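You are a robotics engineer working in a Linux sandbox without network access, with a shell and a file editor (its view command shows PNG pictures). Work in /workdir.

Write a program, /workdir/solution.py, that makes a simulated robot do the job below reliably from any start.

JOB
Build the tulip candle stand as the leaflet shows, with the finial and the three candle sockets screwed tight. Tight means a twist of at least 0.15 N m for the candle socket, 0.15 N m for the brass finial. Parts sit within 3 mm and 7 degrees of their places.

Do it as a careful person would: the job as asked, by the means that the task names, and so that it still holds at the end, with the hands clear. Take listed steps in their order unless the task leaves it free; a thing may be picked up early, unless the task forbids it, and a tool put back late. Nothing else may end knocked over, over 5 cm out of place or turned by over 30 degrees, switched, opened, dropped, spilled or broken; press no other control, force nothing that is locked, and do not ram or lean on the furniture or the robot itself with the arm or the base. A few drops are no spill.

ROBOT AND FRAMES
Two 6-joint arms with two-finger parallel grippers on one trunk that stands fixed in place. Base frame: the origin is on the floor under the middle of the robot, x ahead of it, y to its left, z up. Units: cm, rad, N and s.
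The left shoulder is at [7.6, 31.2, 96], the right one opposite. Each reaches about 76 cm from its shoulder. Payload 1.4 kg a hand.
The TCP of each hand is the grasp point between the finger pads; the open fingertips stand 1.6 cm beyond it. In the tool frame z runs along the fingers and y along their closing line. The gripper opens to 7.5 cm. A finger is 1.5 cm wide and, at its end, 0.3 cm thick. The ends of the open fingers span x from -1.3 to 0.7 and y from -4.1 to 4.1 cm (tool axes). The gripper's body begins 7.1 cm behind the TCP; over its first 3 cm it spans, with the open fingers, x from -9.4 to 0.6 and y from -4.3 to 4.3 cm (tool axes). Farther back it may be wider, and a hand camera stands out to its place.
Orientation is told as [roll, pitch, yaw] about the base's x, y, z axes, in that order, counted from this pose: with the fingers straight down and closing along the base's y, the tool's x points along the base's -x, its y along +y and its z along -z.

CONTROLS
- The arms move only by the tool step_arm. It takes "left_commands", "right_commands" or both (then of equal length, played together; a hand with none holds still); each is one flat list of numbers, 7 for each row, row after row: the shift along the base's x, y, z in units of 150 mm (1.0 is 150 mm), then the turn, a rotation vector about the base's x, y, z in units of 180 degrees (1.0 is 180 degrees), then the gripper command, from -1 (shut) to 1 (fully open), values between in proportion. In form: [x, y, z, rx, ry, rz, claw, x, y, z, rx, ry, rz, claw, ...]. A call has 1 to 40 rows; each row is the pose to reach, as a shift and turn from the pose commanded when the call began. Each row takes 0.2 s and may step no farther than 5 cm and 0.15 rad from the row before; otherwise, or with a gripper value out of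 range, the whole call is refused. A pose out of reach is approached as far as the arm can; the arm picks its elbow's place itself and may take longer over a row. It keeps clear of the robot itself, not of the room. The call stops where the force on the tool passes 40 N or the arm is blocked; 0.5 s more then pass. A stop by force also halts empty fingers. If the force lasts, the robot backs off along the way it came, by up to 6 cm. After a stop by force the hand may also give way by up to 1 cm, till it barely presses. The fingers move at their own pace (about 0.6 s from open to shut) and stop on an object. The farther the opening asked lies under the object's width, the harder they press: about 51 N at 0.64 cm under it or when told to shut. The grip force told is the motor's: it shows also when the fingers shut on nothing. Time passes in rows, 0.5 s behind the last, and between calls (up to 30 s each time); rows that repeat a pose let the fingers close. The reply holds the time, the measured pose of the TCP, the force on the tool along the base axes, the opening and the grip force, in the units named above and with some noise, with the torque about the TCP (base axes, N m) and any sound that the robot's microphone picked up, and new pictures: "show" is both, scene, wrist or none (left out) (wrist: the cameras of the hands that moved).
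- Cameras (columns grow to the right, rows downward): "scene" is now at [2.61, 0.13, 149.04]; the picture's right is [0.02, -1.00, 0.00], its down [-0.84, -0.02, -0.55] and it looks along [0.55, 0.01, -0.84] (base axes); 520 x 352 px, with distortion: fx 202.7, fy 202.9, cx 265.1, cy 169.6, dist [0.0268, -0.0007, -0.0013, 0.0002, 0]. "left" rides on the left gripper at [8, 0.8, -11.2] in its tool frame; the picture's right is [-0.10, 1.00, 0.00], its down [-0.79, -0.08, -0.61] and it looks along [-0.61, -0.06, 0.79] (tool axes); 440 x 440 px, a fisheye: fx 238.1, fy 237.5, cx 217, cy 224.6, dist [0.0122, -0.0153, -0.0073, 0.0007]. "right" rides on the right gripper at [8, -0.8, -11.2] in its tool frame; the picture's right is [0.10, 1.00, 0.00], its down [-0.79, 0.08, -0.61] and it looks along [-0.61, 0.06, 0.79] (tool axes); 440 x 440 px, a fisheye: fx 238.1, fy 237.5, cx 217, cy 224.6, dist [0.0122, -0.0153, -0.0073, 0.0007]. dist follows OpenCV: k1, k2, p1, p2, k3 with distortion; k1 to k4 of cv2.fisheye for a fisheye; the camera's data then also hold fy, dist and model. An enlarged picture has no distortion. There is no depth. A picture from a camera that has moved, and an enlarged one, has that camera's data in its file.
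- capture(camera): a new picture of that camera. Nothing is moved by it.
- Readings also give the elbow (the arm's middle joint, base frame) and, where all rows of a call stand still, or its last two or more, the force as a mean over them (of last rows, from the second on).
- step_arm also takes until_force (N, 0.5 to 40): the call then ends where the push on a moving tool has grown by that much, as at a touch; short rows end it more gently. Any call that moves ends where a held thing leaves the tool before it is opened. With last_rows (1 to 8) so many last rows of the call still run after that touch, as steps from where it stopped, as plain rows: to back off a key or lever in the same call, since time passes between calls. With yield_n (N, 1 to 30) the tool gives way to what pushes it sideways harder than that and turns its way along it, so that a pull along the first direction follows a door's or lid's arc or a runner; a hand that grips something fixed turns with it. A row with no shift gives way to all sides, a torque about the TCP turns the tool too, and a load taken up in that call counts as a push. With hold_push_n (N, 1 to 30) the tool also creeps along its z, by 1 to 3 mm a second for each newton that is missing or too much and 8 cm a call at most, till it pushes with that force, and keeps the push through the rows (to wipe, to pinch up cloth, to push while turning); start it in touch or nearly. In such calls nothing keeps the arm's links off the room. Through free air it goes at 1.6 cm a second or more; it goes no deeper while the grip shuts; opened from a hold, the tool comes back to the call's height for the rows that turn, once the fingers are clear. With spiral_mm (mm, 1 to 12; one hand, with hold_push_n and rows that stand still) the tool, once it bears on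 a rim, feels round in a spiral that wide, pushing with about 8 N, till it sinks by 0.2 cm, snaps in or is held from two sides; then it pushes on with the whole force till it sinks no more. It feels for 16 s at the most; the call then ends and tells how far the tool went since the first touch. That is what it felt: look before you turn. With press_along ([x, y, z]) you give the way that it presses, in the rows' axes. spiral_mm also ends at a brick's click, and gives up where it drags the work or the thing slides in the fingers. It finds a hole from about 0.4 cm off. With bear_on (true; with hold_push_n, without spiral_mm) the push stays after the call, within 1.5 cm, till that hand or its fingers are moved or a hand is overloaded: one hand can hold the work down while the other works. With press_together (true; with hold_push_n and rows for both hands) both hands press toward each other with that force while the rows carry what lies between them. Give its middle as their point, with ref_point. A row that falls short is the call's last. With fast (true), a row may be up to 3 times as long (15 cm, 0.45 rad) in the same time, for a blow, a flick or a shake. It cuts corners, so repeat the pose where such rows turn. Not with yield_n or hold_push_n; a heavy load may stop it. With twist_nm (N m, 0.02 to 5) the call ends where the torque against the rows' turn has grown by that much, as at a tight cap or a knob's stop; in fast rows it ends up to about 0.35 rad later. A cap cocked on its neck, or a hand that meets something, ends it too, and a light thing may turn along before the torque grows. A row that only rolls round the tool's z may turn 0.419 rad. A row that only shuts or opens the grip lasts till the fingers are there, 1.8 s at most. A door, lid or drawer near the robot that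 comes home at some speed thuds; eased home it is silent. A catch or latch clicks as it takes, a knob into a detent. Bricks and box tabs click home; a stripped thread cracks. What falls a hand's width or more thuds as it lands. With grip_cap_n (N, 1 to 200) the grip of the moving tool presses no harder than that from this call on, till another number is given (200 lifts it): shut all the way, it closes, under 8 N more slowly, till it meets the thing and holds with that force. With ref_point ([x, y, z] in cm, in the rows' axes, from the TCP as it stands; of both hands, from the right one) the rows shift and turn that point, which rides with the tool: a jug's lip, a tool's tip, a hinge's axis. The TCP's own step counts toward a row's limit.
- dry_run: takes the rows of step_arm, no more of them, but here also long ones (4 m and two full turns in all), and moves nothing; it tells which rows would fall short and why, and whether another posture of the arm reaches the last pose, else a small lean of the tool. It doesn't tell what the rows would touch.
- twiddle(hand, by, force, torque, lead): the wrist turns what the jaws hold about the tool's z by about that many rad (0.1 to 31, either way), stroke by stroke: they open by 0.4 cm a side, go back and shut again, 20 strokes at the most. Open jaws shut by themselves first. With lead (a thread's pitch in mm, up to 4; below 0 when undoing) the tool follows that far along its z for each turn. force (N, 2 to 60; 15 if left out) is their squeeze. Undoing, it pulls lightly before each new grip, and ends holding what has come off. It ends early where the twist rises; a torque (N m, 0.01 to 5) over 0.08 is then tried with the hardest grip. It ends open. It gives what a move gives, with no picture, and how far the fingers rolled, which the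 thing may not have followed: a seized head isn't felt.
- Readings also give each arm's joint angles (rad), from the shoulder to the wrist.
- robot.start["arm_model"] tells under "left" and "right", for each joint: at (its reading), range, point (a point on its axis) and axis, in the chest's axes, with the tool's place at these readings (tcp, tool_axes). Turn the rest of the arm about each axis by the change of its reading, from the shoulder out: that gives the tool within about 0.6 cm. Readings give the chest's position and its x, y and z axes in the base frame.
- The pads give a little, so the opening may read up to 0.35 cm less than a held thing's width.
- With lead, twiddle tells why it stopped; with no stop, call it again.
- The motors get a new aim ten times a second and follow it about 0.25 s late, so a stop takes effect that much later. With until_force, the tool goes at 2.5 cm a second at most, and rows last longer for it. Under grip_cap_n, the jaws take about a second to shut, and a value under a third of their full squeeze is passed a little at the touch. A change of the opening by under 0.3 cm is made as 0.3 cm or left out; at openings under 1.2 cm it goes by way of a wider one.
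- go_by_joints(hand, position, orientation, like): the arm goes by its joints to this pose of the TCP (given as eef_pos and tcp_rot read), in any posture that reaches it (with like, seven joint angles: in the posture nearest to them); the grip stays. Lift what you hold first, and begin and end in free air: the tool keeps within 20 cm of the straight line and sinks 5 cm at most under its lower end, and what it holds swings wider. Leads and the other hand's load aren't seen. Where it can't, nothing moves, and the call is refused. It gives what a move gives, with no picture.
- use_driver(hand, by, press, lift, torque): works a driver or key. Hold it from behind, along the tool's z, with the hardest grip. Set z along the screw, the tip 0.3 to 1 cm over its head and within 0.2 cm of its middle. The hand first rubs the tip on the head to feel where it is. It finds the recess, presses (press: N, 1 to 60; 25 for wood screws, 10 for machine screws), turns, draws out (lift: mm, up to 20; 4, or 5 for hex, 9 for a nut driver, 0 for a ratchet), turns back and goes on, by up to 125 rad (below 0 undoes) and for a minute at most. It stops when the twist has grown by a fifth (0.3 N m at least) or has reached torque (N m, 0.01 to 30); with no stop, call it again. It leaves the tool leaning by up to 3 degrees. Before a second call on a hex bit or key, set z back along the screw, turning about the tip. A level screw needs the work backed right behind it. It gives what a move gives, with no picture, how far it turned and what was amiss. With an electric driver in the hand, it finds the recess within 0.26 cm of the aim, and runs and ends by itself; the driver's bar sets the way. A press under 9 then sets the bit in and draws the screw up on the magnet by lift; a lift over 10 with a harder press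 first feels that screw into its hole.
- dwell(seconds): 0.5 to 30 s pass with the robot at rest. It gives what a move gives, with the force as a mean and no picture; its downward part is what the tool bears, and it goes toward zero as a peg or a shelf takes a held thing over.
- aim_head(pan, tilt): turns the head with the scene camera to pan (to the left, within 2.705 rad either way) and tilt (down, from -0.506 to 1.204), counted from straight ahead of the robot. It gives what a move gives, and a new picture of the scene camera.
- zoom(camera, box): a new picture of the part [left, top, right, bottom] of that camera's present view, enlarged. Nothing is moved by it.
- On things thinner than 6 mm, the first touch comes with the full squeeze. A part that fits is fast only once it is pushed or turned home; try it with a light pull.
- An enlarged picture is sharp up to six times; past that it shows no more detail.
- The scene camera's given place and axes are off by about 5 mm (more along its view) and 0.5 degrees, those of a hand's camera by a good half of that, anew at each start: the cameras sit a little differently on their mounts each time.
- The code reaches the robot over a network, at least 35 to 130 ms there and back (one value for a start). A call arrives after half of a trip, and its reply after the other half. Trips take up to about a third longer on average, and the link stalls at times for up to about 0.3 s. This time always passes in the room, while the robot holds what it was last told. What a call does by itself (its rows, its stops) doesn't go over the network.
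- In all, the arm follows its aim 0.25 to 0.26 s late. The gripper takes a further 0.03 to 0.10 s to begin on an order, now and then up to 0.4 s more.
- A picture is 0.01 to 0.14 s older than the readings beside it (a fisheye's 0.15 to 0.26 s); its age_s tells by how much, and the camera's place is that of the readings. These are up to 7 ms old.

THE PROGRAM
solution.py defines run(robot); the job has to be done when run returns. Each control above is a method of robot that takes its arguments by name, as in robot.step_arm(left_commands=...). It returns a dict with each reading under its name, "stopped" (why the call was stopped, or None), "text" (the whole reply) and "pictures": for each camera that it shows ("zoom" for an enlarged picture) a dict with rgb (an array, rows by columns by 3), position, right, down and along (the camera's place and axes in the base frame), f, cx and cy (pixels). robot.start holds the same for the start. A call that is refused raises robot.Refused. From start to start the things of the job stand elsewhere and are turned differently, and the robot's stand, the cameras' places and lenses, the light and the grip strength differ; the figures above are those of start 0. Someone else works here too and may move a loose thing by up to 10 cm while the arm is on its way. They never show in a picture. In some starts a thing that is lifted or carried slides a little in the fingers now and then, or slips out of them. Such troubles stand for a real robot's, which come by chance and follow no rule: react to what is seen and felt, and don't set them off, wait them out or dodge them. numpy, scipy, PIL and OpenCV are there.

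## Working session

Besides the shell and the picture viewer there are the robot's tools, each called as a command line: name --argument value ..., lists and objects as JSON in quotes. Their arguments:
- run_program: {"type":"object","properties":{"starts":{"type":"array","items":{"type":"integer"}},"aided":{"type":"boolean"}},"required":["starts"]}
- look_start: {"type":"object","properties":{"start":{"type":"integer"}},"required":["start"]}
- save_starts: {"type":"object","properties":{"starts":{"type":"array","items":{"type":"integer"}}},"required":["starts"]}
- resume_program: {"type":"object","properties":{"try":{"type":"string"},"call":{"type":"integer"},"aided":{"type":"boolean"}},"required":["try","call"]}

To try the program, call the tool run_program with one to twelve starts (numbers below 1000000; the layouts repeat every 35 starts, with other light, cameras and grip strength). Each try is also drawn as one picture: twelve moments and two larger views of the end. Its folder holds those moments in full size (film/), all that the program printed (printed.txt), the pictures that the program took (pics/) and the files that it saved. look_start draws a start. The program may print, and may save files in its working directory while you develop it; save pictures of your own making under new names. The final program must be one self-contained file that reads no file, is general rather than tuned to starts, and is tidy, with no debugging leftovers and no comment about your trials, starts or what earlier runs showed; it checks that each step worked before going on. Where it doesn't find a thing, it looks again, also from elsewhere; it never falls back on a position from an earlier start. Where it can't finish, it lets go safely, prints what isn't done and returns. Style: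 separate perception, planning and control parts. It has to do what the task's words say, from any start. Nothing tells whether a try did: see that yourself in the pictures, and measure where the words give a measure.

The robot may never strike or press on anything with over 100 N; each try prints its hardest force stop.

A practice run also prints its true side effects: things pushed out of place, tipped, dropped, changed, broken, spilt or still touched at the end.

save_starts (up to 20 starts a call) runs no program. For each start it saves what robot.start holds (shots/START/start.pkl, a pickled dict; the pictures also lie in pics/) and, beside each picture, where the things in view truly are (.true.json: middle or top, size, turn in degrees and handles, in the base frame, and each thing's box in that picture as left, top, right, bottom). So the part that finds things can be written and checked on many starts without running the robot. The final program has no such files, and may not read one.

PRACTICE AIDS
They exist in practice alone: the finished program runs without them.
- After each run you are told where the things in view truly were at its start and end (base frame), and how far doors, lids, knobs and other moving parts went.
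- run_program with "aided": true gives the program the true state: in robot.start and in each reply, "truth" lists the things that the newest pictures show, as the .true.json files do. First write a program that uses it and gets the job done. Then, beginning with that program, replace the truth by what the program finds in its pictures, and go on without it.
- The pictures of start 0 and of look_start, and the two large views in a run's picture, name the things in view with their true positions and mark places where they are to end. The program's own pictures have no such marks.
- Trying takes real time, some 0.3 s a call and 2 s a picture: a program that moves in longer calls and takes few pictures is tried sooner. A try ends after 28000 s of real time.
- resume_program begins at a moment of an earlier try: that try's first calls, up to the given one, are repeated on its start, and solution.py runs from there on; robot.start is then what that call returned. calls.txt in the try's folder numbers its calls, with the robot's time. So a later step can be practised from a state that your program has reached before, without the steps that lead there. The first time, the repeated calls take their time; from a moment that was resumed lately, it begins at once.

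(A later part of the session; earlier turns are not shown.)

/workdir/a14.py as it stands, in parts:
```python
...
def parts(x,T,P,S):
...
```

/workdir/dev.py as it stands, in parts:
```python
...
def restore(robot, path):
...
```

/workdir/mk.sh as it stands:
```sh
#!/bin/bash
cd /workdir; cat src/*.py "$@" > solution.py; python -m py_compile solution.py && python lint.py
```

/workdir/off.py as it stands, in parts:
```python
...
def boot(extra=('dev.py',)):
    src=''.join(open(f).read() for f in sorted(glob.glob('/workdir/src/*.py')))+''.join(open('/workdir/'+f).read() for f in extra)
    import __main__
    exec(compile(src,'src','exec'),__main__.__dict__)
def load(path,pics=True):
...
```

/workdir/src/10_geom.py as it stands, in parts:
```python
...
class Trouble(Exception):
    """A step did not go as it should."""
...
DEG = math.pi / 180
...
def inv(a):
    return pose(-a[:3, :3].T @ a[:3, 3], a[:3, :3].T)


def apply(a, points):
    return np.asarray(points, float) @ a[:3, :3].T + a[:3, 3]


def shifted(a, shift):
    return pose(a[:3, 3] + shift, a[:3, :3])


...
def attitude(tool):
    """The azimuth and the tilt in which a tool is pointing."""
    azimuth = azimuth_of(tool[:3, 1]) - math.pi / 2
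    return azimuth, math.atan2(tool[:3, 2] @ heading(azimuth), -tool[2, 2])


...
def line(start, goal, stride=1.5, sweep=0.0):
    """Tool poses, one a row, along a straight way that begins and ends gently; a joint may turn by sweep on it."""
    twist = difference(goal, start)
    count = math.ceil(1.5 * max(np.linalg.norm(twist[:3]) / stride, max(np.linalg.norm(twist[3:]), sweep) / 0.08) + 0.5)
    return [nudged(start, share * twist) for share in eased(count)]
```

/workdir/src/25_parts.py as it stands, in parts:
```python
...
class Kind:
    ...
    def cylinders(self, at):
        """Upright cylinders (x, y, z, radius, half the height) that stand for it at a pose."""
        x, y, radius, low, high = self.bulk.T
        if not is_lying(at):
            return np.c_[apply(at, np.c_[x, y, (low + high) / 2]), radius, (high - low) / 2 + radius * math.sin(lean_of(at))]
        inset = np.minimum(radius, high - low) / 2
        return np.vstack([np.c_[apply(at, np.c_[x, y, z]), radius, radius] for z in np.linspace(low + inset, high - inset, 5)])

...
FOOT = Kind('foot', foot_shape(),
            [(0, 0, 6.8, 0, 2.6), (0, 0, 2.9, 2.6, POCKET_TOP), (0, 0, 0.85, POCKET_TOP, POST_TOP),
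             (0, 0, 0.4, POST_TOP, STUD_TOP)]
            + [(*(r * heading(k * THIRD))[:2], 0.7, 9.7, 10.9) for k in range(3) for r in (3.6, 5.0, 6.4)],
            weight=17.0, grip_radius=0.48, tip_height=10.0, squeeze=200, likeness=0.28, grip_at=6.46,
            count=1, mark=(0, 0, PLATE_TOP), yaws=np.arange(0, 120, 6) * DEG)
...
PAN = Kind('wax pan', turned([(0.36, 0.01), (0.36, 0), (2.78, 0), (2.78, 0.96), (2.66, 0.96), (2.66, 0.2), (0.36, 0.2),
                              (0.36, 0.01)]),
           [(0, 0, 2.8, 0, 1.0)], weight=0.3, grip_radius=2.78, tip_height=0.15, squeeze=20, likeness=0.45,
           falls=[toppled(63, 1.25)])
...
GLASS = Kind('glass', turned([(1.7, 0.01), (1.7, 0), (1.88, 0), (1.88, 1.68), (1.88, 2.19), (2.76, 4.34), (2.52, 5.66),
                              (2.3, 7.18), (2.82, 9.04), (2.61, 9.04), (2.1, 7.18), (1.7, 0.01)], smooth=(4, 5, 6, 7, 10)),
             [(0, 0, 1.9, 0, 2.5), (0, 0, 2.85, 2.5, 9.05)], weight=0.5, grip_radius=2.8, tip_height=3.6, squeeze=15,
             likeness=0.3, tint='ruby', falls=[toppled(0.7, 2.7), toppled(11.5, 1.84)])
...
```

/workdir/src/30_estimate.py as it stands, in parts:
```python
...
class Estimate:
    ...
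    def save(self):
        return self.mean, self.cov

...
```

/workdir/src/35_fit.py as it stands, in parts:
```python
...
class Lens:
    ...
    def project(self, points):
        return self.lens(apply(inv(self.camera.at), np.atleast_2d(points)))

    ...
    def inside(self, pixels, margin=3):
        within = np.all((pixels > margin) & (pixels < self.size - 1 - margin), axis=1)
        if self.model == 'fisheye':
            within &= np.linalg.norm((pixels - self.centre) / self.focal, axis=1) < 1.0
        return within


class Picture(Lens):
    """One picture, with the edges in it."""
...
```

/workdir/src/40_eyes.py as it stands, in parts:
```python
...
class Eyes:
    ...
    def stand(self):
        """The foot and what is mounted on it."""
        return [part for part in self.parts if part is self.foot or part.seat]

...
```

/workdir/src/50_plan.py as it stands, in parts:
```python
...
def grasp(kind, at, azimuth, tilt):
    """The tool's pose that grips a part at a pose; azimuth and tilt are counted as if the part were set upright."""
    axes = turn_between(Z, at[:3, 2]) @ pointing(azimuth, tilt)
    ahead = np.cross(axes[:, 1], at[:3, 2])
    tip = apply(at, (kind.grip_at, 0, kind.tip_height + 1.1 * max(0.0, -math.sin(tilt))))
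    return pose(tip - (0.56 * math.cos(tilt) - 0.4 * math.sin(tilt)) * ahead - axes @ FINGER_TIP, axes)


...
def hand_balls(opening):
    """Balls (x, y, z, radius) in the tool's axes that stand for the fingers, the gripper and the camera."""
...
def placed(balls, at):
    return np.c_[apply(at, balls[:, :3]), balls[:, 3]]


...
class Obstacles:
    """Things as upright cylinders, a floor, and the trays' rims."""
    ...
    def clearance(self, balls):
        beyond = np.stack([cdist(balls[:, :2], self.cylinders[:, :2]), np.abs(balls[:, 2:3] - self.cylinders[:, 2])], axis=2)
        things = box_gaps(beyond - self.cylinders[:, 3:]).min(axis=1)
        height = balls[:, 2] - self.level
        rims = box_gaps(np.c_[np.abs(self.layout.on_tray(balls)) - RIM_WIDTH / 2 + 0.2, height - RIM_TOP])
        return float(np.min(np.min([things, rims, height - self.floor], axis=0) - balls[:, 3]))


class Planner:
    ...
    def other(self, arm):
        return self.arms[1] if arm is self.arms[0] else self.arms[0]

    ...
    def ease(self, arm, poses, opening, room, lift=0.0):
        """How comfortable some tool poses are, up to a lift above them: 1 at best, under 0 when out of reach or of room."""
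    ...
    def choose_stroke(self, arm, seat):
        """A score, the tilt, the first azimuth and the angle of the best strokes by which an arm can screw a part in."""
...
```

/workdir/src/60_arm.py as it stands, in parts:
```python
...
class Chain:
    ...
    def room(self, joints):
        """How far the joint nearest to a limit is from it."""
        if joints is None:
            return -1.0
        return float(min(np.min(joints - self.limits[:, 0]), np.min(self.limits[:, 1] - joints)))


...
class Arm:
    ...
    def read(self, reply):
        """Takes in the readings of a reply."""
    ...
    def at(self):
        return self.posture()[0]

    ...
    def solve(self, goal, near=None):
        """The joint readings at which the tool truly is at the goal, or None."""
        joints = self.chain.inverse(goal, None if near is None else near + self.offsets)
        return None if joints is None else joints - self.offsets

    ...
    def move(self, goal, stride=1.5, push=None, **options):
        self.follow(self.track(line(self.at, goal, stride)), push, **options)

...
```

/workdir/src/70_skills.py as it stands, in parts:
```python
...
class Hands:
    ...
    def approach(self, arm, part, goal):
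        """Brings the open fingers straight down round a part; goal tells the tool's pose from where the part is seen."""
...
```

View /workdir/v/p147.png

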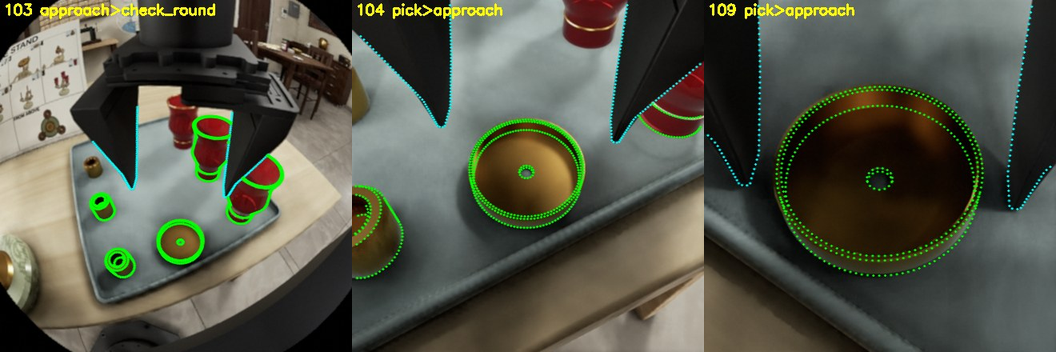

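```bash
cd /workdir && cat off.py | head -60; cat > a39.py <<'EOF'
import sys,off,numpy as np
off.boot(('dev.py',))
R=off.load('runs/025_start147/rec.pkl',False)
class Rb: pass
rb=Rb(); rb.n=0
job=restore(rb,'runs/025_start147/ck_pan3.pkl')
arm=job.arms[1]
for p in job.eyes.loose:
    if p.at[1,3]<0: print(p.kind,p.at[:3,3])
pan=[p for p in job.eyes.loose if p.kind is PAN][0]
goal=grasp(PAN,pan.at,-29*DEG,5*DEG)
print('goal',goal[:3,3],'offsets',arm.offsets)
for i in (408,410,411):
    arm.read(R[i][2]); t=arm.at
    print(i,t[:3,3],np.array(attitude(t))/DEG,arm.width)
    for g in job.eyes.loose:
        if g.kind is GLASS:
            ring=apply(inv(t),apply(g.at,[(2.82*np.cos(a),2.82*np.sin(a),9.04) for a in np.arange(0,6.28,0.1)]))
            k=np.argmin(np.abs(ring[:,1]))
            balls=placed(hand_balls(7.2),t); ob=Obstacles([g.kind.cylinders(g.at)],job.eyes.layout,0,-np.inf)
            print('   glass centre in tool',apply(inv(t),apply(g.at,(0,0,9.04))),'nearest rim',ring[k],'model gap',ob.clearance(balls))
for g in job.eyes.loose:
    if g.kind is GLASS:
        ob=Obstacles([g.kind.cylinders(g.at)],job.eyes.layout,0,-np.inf)
        print('at goal',[round(ob.clearance(placed(hand_balls(7.2),shifted(goal,h*Z))),2) for h in (0,1,2,3)],apply(inv(goal),apply(g.at,(0,0,9.04))))
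EOF
python a39.py
```

```text
"offline harness: execs a run's solution (or the present sources) so that checkpoints can be loaded"
import glob,pickle,sys,numpy as np
def boot(extra=('dev.py',)):
    src=''.join(open(f).read() for f in sorted(glob.glob('/workdir/src/*.py')))+''.join(open('/workdir/'+f).read() for f in extra)
    import __main__
    exec(compile(src,'src','exec'),__main__.__dict__)
def load(path,pics=True):
    R=[]
    for name in sorted(glob.glob(path+'*')):
        f=open(name,'rb')
        try:
            while 1: R.append(pickle.load(f))
        except (EOFError,pickle.UnpicklingError): pass
    import cv2
    for _,_,r in R:
        for p in (r.get('pictures') or {}).values():
            if isinstance(p['rgb'],bytes) and pics: p['rgb']=cv2.imdecode(np.frombuffer(p['rgb'],np.uint8),1)
    return R
glass [ 43.75 -40.03  74.45]
glass [ 26.32 -40.64  74.46]
glass [ 35.03 -40.33  74.44]
wax pan [ 25.91 -31.13  74.45]
candle socket [ 34.34 -23.07  74.45]
candle socket [ 43.04 -22.76  74.44]
candle socket [ 25.64 -23.38  74.47]
goal [ 25.94 -31.14  76.11] offsets [-0.02  0.01  0.01  0.03  0.01 -0.04]
408 [ 25.83 -31.39  79.43] [-29.56   5.22] 7.22
   glass centre in tool [-20.13   1.35  -2.24] nearest rim [-22.61   0.01  -2.01] model gap 8.973937949353504
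   glass centre in tool [-5.33 -7.8  -3.53] nearest rim [-5.29 -4.98 -3.55] model gap 0.5186511363846472
   glass centre in tool [-12.75  -3.22  -2.88] nearest rim [-12.7   -0.4   -2.89] model gap 3.5155291037311436
410 [ 27.86 -31.82  77.35] [-28.31  10.31] 7.18
   glass centre in tool [-18.69   0.3   -2.84] nearest rim [-21.44  -0.03  -2.34] model gap 7.3320822564467205
   glass centre in tool [-3.87 -8.53 -5.46] nearest rim [-3.88 -5.71 -5.48] model gap 0.44627197295868715
   glass centre in tool [-11.29  -4.11  -4.14] nearest rim [-11.3   -1.29  -4.15] model gap 1.4518828379459896
411 [ 27.86 -31.75  77.25] [-27.94  10.06] 7.18
   glass centre in tool [-18.73   0.06  -3.01] nearest rim [-21.5   -0.    -2.52] model gap 7.280328856643384
   glass centre in tool [-3.83 -8.66 -5.51] nearest rim [-3.86 -5.84 -5.54] model gap 0.4903261592330271
   glass centre in tool [-11.29  -4.29  -4.25] nearest rim [-11.32  -1.47  -4.28] model gap 1.3793960134933723
at goal [8.09, 8.25, 8.51, 8.87] [-20.46   0.89  -5.57]
at goal [0.26, 0.41, 0.56, 0.79] [-5.58 -8.11 -6.91]
at goal [0.88, 1.6, 2.47, 3.23] [-13.03  -3.6   -6.23]
```

```bash
cd /workdir && cat > a40.py <<'EOF'
import sys,off,numpy as np
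off.boot(('dev.py',))
R=off.load('runs/025_start147/rec.pkl',True)
class Rb: pass
rb=Rb(); rb.n=0
job=restore(rb,'runs/025_start147/ck_pan3.pkl')
arm=job.arms[1]
arm.read(R[406][2])
pic=Picture(R[407][2]['pictures']['right'],arm.camera)
S=2.4
im=cv2.resize((255*(pic.rgb/255.)**0.5).astype(np.uint8),None,fx=S,fy=S,interpolation=cv2.INTER_CUBIC)
def put(p,c):
    u=pic.project(apply(arm.at,np.atleast_2d(p)))
    for q in u: cv2.circle(im,tuple(int(x) for x in (q+.5)*S),2,c,-1)
b=hand_balls(7.2)
put(b[b[:,3]<0.1,:3],(0,255,0))
put([(-3.88,-5.71,-5.48),(-3.88,5.71,-5.48)],(255,0,0))
Image.fromarray(im[::-1,::-1][:700]).save('v/hand.png')
EOF
python a40.py; ls runs/025_start147/film | head -20
```

```text
00_0s.png
01_63s.png
02_130s.png
03_209s.png
04_338s.png
05_531s.png
06_818s.png
07_1075s.png
08_1334s.png
09_1569s.png
10_1942s.png
11_2335s.png
```

View /workdir/v/hand.png

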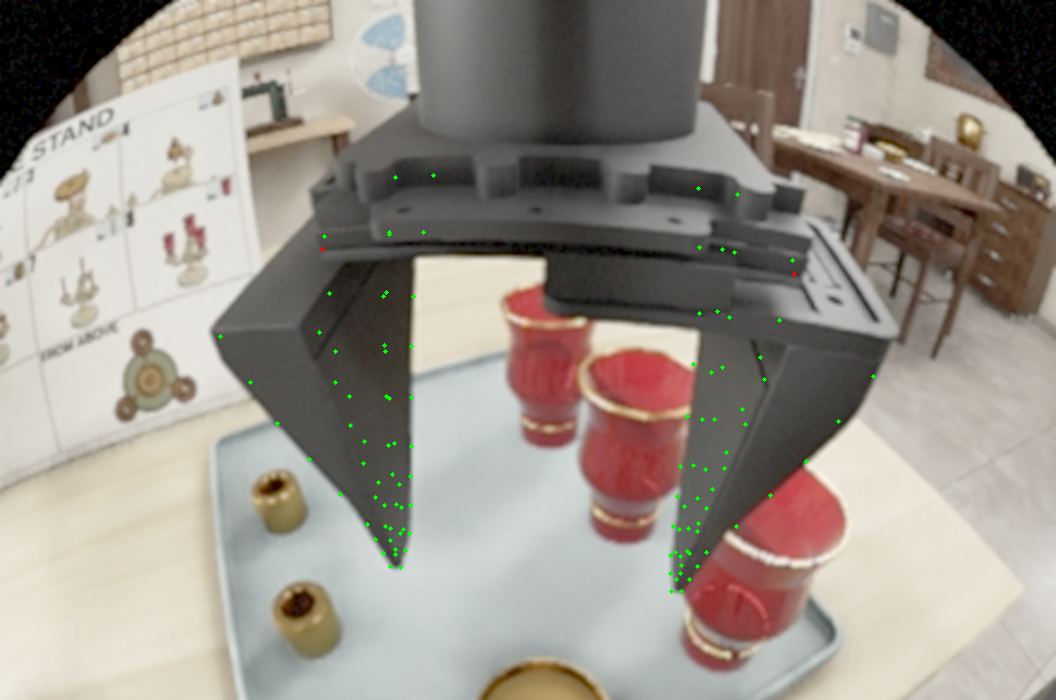

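```bash
cd /workdir && cat > a41.py <<'EOF'
import sys,off,numpy as np
off.boot(('dev.py',))
run=sys.argv[1]
R=off.load('runs/%s/rec.pkl'%run,False)
class Rb: pass
rb=Rb(); rb.n=0
job=restore(rb,'runs/%s/ck_%s.pkl'%(run,sys.argv[2]))
out=[]
for i,(n,kw,r) in enumerate(R):
    for a in job.arms: a.read(r)
    if n=='zoom' and kw['camera']!='scene':
        w=job.arms[kw['camera']=='right']; o=job.plan.other(w)
        d=dict(r['pictures']['zoom']); d['rgb']=cv2.imdecode(np.frombuffer(d['rgb'],np.uint8),1)
        pic=Picture(d,w.camera)
        P=apply(o.at,[(-4,0,-7),(0,0,-7),(0,0,0)])
        if pic.inside(pic.project(P),10).all() and apply(inv(w.camera.at),P)[:,2].min()>5:
            eye=apply(inv(o.at),w.camera.at[:3,3])
            im=cv2.resize((255*(pic.rgb/255.)**0.5).astype(np.uint8),None,fx=1.2,fy=1.2,interpolation=cv2.INTER_CUBIC)
            b=hand_balls(round(o.width,1))
            for q in pic.project(apply(o.at,b[b[:,3]<0.1,:3])): cv2.circle(im,tuple(int(x) for x in (q+.5)*1.2),2,(0,255,0),-1)
            out.append((i,eye,im[::-1,::-1])); print(i,eye,o.width)
import random
sel=out[::max(1,len(out)//6)][:6]
if sel:
    while len(sel)<6: sel.append(sel[-1])
    Image.fromarray(np.vstack([np.hstack([s[2] for s in sel[k:k+3]]) for k in (0,3)])).save('v/hand2.png'); print([s[0] for s in sel])
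EOF
python a41.py 025_start147 glass1
```

```text
53 [-17.24   7.22   4.4 ] 7.51
[53, 53, 53, 53, 53, 53]
```

```bash
cd /workdir && cat dry.py; cat ed.py | head -30; sed -n 342p src/50_plan.py; sed -n 401p src/50_plan.py; sed -n 130p src/70_skills.py; ls shots | head -30
```

```text
"kinematic dry run of the whole job on recorded surveys: dry.py DX RUN..."
from off import *; boot(())
import os,time,traceback
def head(path,n=8):
    f=open(path,'rb'); R=[pickle.load(f) for _ in range(n)]
    for _,_,r in R:
        for p in (r.get('pictures') or {}).values():
            if isinstance(p['rgb'],bytes): p['rgb']=cv2.imdecode(np.frombuffer(p['rgb'],np.uint8),1)
    return R
class Fake:
    Refused=ValueError
    def __init__(s,R,z): s.R=R; s.start=R[0][2]; s.z=z
    def go_by_joints(s,**k): return s.R[1 if k['hand']=='left' else 2][2]
    def aim_head(s,**k): return s.R[3][2]
    def zoom(s,**k): return s.R[s.z.pop(0)][2]
class NoFit:
    def support(s,*a): return 1
    def undo(s): pass
    def retry(s,*a): pass
    def promising(s,*a): pass
J=[None]; LOW=[]
def follow(arm,track,*a,**k):
    plan=J[0].plan; others=[plan.posture(plan.other(arm))]
    fr=min(plan.posture(arm,j).freedom(others) for j in track[::2]+track[-1:])
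    if fr<0: LOW.append('%s:%.1f'%('>'.join(f.name for f in traceback.extract_stack()[-4:-1]),fr))
    arm.joints=arm.aim=track[-1]; arm.cached=(None,None); arm.force=arm.torque=np.zeros(3); ROWS[0]+=len(track)
ROWS=[0]
def grip(arm,opening,squeeze=None): arm.opening=arm.width=min(opening,7.5)
def clasp(h,arm,kind,sq): arm.opening=0; arm.width=2*kind.grip_radius-0.08
def feed(h,arm,seat,az): arm.move(holding_at(arm.held,seat,0,az))
def screw(h,arm,seat):
    _,tilt,first,angle=h.plan.choose_stroke(arm,seat)
    if tilt is None: raise Trouble('no room to turn')
    NOTE.append('%s t%d a%d'%(arm.side[0],tilt/DEG+.5,angle/DEG+.5))
    h.swing(arm,seat,first,tilt); h.turn(arm,seat,angle); h.swing(arm,seat,first-angle/2,max(tilt,20*DEG))
NOTE=[]
dx=float(sys.argv[1]); saved={c:dict(c.__dict__) for c in (Eyes,Arm,Hands,Planner)}
for run in sys.argv[2:]:
    for c,d in saved.items():
        for k,v in d.items():
            if callable(v) or isinstance(v,staticmethod): setattr(c,k,v)
    R=head('/workdir/runs/014_start%s/rec.pkl'%run); job=J[0]=Job(Fake(R,[5,4,6])); eyes=job.eyes; t=time.time(); LOW.clear(); NOTE.clear(); ROWS[0]=0
    job.look_round()
    for th in [t for r in R for t in r[2].get('truth',[])]:
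        c=np.array(th['centre']); p=next((p for p in eyes.lost if p.kind.name.split()[-1]==th['name'].split()[-1] and p.kind.round),None)
        if p and min(np.linalg.norm(q.at[:2,3]-c[:2]) for q in eyes.parts)>3:
            p.put(eyes.table,pose((c[0],c[1],0.6)),np.zeros(6)); eyes.lost.remove(p); eyes.parts.append(p)
    print(run,'lost',[p.kind for p in eyes.lost],'nearest x %.1f'%(dx+min(p.at[0,3] for p in eyes.loose)),'%.0f s'%(time.time()-t))
    for p in eyes.parts: p.nominal[0,3]+=dx
    eyes.layout=Layout([c+(dx,0) for c in eyes.layout.outlines])
    Arm.follow=follow; Arm.grip=grip; Arm.settle=lambda a,g,*k: a.move(g); Arm.slacken=lambda a,g: a.move(g)
    Hands.clasp=clasp; Hands.feed=Hands.lower=feed; Hands.screw=screw
    for n in 'whole zoom check_round remember survey search_with map_trays'.split(): setattr(Eyes,n,lambda *a,**k:None)
    Eyes.fit=Eyes.look=lambda *a,**k:NoFit(); Eyes.missing=lambda s:[]
    def wrapw(*a,_w=Planner.way_to_watch):
        v=_w(*a)
        if v is None: NOTE.append('NOWATCH')
        return v
    Planner.way_to_watch=wrapw
    def wrapf(s,parts,seat=None,_w=Planner.choose_fetch):
        v=_w(s,parts,seat)
        if v is None or abs(v[2]/DEG-30)>1: NOTE.append('%s:%s'%(parts and parts[0].kind,v and '%s%d'%(v[0].side[0],v[2]/DEG+.5)))
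        return v
    Planner.choose_fetch=wrapf
    def wrapr(s,arm,goal,_w=Planner.route):
        try: return _w(s,arm,goal)
        except Trouble:
            np.set_printoptions(precision=1,suppress=True); oth=[s.posture(s.other(arm))]; room=s.obstacles([arm.held],floor=1.5)
            print('   route fail','>'.join(f.name for f in traceback.extract_stack()[-5:-1]),arm.side,arm.held,'other',s.other(arm).at[:3,3])
            for j in np.linspace(arm.joints,arm.solve(goal),7):
                P=s.posture(arm,j); print('      ',P.at[:3,3],np.array(attitude(P.at))/DEG,'room %.2f self %.1f other %.1f clear %.1f'%(arm.chain.room(j),P.freedom([]),P.freedom(oth),room.clearance(P.balls)),'hand-inner %.1f'%apart(P.hand,P.inner),np.round(j,2).tolist())
            raise
    Planner.route=wrapr
    job.look_round=lambda:None; job.ATTEMPTS=2
    for a in job.arms: follow(a,[a.chain.inverse(job.plan.rest_pose(a))])
    try: job.build()
    except Trouble as e: print('GAVE UP',e)
    job.finish(); print('   %.0f s rows %d'%(time.time()-t,ROWS[0]),NOTE,LOW,flush=True)
#!/usr/bin/env python
"""ed.py < patch.  Blocks:  @@@ file / <<<< / old / ==== / new / >>>>   ('....' line in old = everything between). Bad blocks are saved to failed.patch"""
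import sys,re,glob
text=sys.stdin.read(); path=None; bad=[]
for m in re.finditer(r'^@@@ (\S+)\n|^<<<<\n(.*?)^====\n(.*?)^>>>>\n',text,re.S|re.M):
    if m.group(1): path=(glob.glob('/workdir/src/%s*'%m.group(1)) or ['/workdir/'+m.group(1)])[0]; continue
    old,new=m.group(2),m.group(3); s=open(path).read()
    try:
        if '....\n' in old:
            head,tail=old.split('....\n'); tail=tail.rstrip('\n'); head=head.rstrip('\n'); assert s.count(head)==1,'head x%d'%s.count(head)
            a=s.index(head); b=s.index(tail,a+len(head)) if tail else len(s)
            s=s[:a]+new+s[b:]
        else:
            if s.count(old)!=1: old,new=old.rstrip('\n'),new.rstrip('\n')
            assert s.count(old)==1,'x%d'%s.count(old); s=s.replace(old,new)
        open(path,'w').write(s)
    except (AssertionError,ValueError) as e:
        print('FAILED',path,e,repr(old[:70])); bad.append('@@@ %s\n%s'%(path.split('/')[-1],m.group(0)))
open('/workdir/failed.patch','w').write(''.join(bad))
        spots = np.array([(*(tray + (x, y)), floor) for tray in layout.trays for x in range(-12, 13, 2) for y in range(-10, 11, 2)])
                    if self.ease(arm, [shifted(tools[0], 4 * Z), *tools[::3], shifted(tools[-1], 4 * Z)], FOOT.opening, room) > 0.3:
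        mouth, under = apply(seat.at, (0, 0, min(seat.entry, 2.5))), apply(part.at, (min(1, kind.grip_at), 0, min(kind.height / 2, 2)))
0
1
10
11
12
13
14
15
16
17
18
19
2
3
4
5
6
7
8
9
```

```bash
cd /workdir && cp -r src old/src_025b && ./ed.py <<'EOF'
@@@ 10_geom
<<<<
import math
from contextlib import suppress
====
"""Builds the tulip candle stand.

Perception fits the edges of known shapes to the pictures and keeps one estimate of the cameras, the hands and the parts.
Planning chooses grasps and ways from that estimate. Control plays them on the soft arms and checks each by sight or feel.
"""

import math
from contextlib import suppress
>>>>
@@@ 50_plan
<<<<
    balls += [(x, y, -9, 2.2) for x in (-7.6, -4.4, -1.2) for y in (-4, 0, 4)]
====
        balls += [(x, side * (opening / 2 + 1.7), -6.2, 1.1) for x in (-0.3, -1.9, -3.5, -5.1)]
    balls += [(x, y, -9, 2.2) for x in (-7.6, -4.4, -1.2) for y in (-4, 0, 4)]
>>>>
<<<<
        spots = np.array([(*(tray + (x, y)), floor) for tray in layout.trays for x in range(-12, 13, 2) for y in range(-10, 11, 2)])
====
        grid = list(product(range(-12, 13, 2), range(-10, 11, 2)))
        spots = np.array([(*(tray + offset), floor) for tray in layout.trays for offset in grid])
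>>>>
<<<<
                    if self.ease(arm, [shifted(tools[0], 4 * Z), *tools[::3], shifted(tools[-1], 4 * Z)], FOOT.opening, room) > 0.3:
====
                    way = [shifted(tools[0], 4 * Z), *tools[::3], shifted(tools[-1], 4 * Z)]
                    if self.ease(arm, way, FOOT.opening, room) > 0.3:
>>>>
<<<<
            track += [arm.solve(at, last) for at in line(vias[1], goal, 2.0, np.abs(end - last).max())]
====
            track += arm.track(line(vias[1], goal, 2.0, np.abs(end - last).max()), last)
>>>>
@@@ 60_arm
<<<<
    def track(self, path):
        """The joint readings along a path of tool poses."""
        joints, track, least = self.joints, [], min(0.025, self.chain.room(self.joints) - 0.01)
====
    def track(self, path, joints=None):
        """The joint readings along a path of tool poses that begins at some readings, or else where the arm is."""
        joints = self.joints if joints is None else joints
        track, least = [], min(0.025, self.chain.room(joints) - 0.01)
>>>>
@@@ 70_skills
<<<<
        mouth, under = apply(seat.at, (0, 0, min(seat.entry, 2.5))), apply(part.at, (min(1, kind.grip_at), 0, min(kind.height / 2, 2)))
====
        mouth = apply(seat.at, (0, 0, min(seat.entry, 2.5)))
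        under = apply(part.at, (min(1, kind.grip_at), 0, min(kind.height / 2, 2)))
>>>>
<<<<
            arm.move(goal(), 0.5)
            touches, short
====
            with suppress(Stop):
                arm.move(goal(), 0.5, until_force=BUMP)
            touches, short
>>>>
<<<<
TOUCH = 3.5
====
TOUCH, BUMP = 3.5, 13
>>>>
<<<<
    def screw(self, arm, seat):
....
        home = False
====
    def regain(self, seat):
        """Brings the fingers of the handier arm round a part that is on its thread, and tells which arm that is."""
        arm = max(self.plan.arms, key=lambda arm: self.plan.choose_stroke(arm, seat)[0])
        tilt, first, angle = self.stroke(arm, seat)
        self.watchers = [arm]
        self.approach(arm, seat.part, lambda: grasp(seat.kind, seat.part.at, first - angle / 2, max(tilt, 20 * DEG)))
        return arm

    def stroke(self, arm, seat):
        """The tilt, the first azimuth and the angle of an arm's strokes."""
        _, tilt, first, angle = self.plan.choose_stroke(arm, seat)
        if tilt is None:
            raise Trouble('there is no room to turn the %s' % seat.kind)
        return tilt, first, angle

    def screw(self, arm, seat):
        """Screws a part in, stroke by stroke, and tries its tightness whenever a stroke has met a twist or it looks home."""
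        part, kind = seat.part, seat.kind
        tilt, first, angle = self.stroke(arm, seat)
>>>>
@@@ 80_job
<<<<
            arm = max(self.arms, key=lambda arm: plan.choose_stroke(arm, seat)[0])
....
        else:
====
            arm = hands.regain(seat)
>>>>
<<<<
            except Trouble as trouble:
                print('Trouble:', trouble)
                self.plan.setbacks
====
            except Exception as trouble:
                print('Trouble:', trouble)
                self.plan.setbacks
>>>>
<<<<
                break
            except Trouble as trouble:
====
                break
            except Exception as trouble:
>>>>
<<<<
    except Trouble as trouble:
        print('Giving up:', trouble)
====
    except Exception as trouble:
        print('Giving up:', trouble)
>>>>
EOF
sed -n '/def screw/,/for count/p' src/70_skills.py; sed -n '/def mount/,/seat.done = True/p' src/80_job.py; ./mk.sh
```

```text
    def screw(self, arm, seat):
        """Screws a part in, stroke by stroke, and tries its tightness whenever a stroke has met a twist or it looks home."""
        part, kind = seat.part, seat.kind
        tilt, first, angle = self.stroke(arm, seat)
        home = False
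        for count in range(round(24 * math.pi / angle)):
    def mount(self, seat):
        """Puts a part on a seat, screws it tight if it is of that kind, and checks it."""
        hands, plan, kind = self.hands, self.plan, seat.kind
        if len(self.eyes.stand) < 2:
            self.place_foot()
        if seat.part and kind.screws:
            arm = hands.regain(seat)
        else:
            arm = next((arm for arm in self.arms if arm.held and arm.held.kind is kind), None) or self.fetch(seat)
            azimuth = plan.choose_azimuth(arm, seat)
            hands.line_up(arm, seat, azimuth)
            (hands.feed if kind is BRANCH else hands.lower)(arm, seat, azimuth)
            if kind.screws:
                hands.start_thread(arm, seat)
            hands.let_go(arm, seat)
        if kind.screws:
            hands.screw(arm, seat)
        hands.withdraw(arm, kind.lift)
        hands.check_seated(seat)
        seat.done = True
unused globals []
unused members ['np']
unknown attrs ['Refused', 'apply', 'as_euler', 'as_matrix', 'as_rotvec', 'default_rng', 'equations', 'from_euler', 'from_matrix', 'from_rotvec', 'laplace', 'start', 'uniform']
long lines 0
```

```bash
cd /workdir && (python dry.py 0 0 1 2 3 4 > v/dry_a.txt 2>&1 &) ; timeout 560 python dry.py 0 7 5 6 8 9 > v/dry_b.txt 2>&1; sleep 5; cat v/dry_a.txt v/dry_b.txt | cut -c1-330
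```

```text
0 lost [] nearest x 36.4 13 s
The candle stand is built.
   61 s rows 3647 ['branch:l35', 'l t10 a180', 'wax pan:r35', 'r t30 a140', 'r t30 a140', 'r t5 a180', 'candle:l35', 'glass:r35', 'glass:r35'] []
1 lost [] nearest x 30.8 13 s
The candle stand is built.
   62 s rows 3882 ['locking disc:l35', 'l t5 a180', 'r t10 a180', 'r t5 a180', 'r t5 a180'] []
2 lost [] nearest x 40.8 16 s
The candle stand is built.
   72 s rows 3615 ['branch:l40', 'branch:l35', 'l t20 a140', 'wax pan:r35', 'r t35 a140', 'r t30 a140', 'r t5 a180', 'candle:l40', 'glass:r35', 'glass:r35'] []
3 lost [] nearest x 36.7 16 s
The candle stand is built.
   59 s rows 3668 ['l t5 a180', 'wax pan:r35', 'r t30 a140', 'r t25 a140', 'r t5 a180', 'glass:r35'] []
4 lost [] nearest x 35.8 10 s
The candle stand is built.
   61 s rows 3738 ['branch:l35', 'l t15 a160', 'wax pan:r35', 'r t15 a160', 'r t15 a160', 'r t5 a180', 'candle:l35'] []
7 lost [] nearest x 26.3 9 s
   route fail fetch>rest_hands>rest>go right None other [22.8 -6.9 98.4]
       [ 13.1 -10.5  92.8] [23.1 45. ] room 0.32 self 0.9 other 0.9 clear 7.4 hand-inner 7.1 [1.62, -0.52, 2.5, 0.83, 2.3, 1.09]
       [ 18.2 -14.1  93.3] [14.5 37.8] room 0.38 self 4.8 other -1.9 clear 4.0 hand-inner 5.3 [1.23, -0.52, 2.44, 0.87, 2.15, 0.85]
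       [ 22.1 -18.8  94. ] [ 7.4 31. ] room 0.43 self 2.9 other -3.1 clear 5.5 hand-inner 3.4 [0.85, -0.52, 2.39, 0.91, 2.0, 0.6]
       [ 24.4 -24.3  95. ] [ 1.1 25.7] room 0.49 self 1.2 other 1.2 clear 10.1 hand-inner 1.7 [0.46, -0.51, 2.33, 0.95, 1.85, 0.36]
       [ 25.3 -30.3  96.2] [-5.  22.7] room 0.54 self 0.8 other 0.8 clear 11.6 hand-inner 1.3 [0.07, -0.51, 2.28, 0.99, 1.7, 0.12]
       [ 24.5 -36.3  97.5] [-11.1  22.5] room 0.51 self 1.8 other 1.8 clear 12.4 hand-inner 2.3 [-0.31, -0.5, 2.22, 1.03, 1.55, -0.13]
       [ 22. -42.  99.] [-17.2  25. ] room 0.47 self 3.8 other 3.8 clear 13.8 hand-inner 4.3 [-0.7, -0.5, 2.17, 1.07, 1.4, -0.37]
The candle stand is built.
   86 s rows 4056 ['l t5 a180', 'r t5 a180', 'r t5 a180', 'l t5 a180'] []
5 lost [] nearest x 36.3 12 s
The candle stand is built.
   56 s rows 3707 ['l t5 a180', 'r t15 a160', 'r t10 a160', 'r t5 a180'] []
6 lost [] nearest x 41.0 17 s
The candle stand is built.
   68 s rows 3515 ['branch:l35', 'l t5 a180', 'wax pan:r35', 'wax pan:r35', 'candle socket:r40', 'r t40 a100', 'candle socket:r35', 'r t40 a120', 'r t5 a180', 'glass:r45', 'glass:r40'] []
8 lost [] nearest x 41.5 15 s
The candle stand is built.
   64 s rows 3598 ['branch:l40', 'branch:l35', 'l t25 a140', 'wax pan:r35', 'r t40 a140', 'r t35 a140', 'r t5 a180', 'candle:l40', 'glass:r35', 'glass:r35'] []
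9 lost [] nearest x 37.0 15 s
The candle stand is built.
   53 s rows 3692 ['branch:l35', 'l t5 a180', 'r t25 a140', 'r t20 a140', 'r t5 a180'] []
```

```bash
cd /workdir && ./mk.sh && cp -r src old/src_026 && cp solution.py old/solution_026.py && md5sum solution.py && wc -l solution.py
```

```text
unused globals []
unused members ['np']
unknown attrs ['Refused', 'apply', 'as_euler', 'as_matrix', 'as_rotvec', 'default_rng', 'equations', 'from_euler', 'from_matrix', 'from_rotvec', 'laplace', 'start', 'uniform']
long lines 0
bfef3d1316555d4688d6c7420930d018  solution.py
2764 solution.py
```

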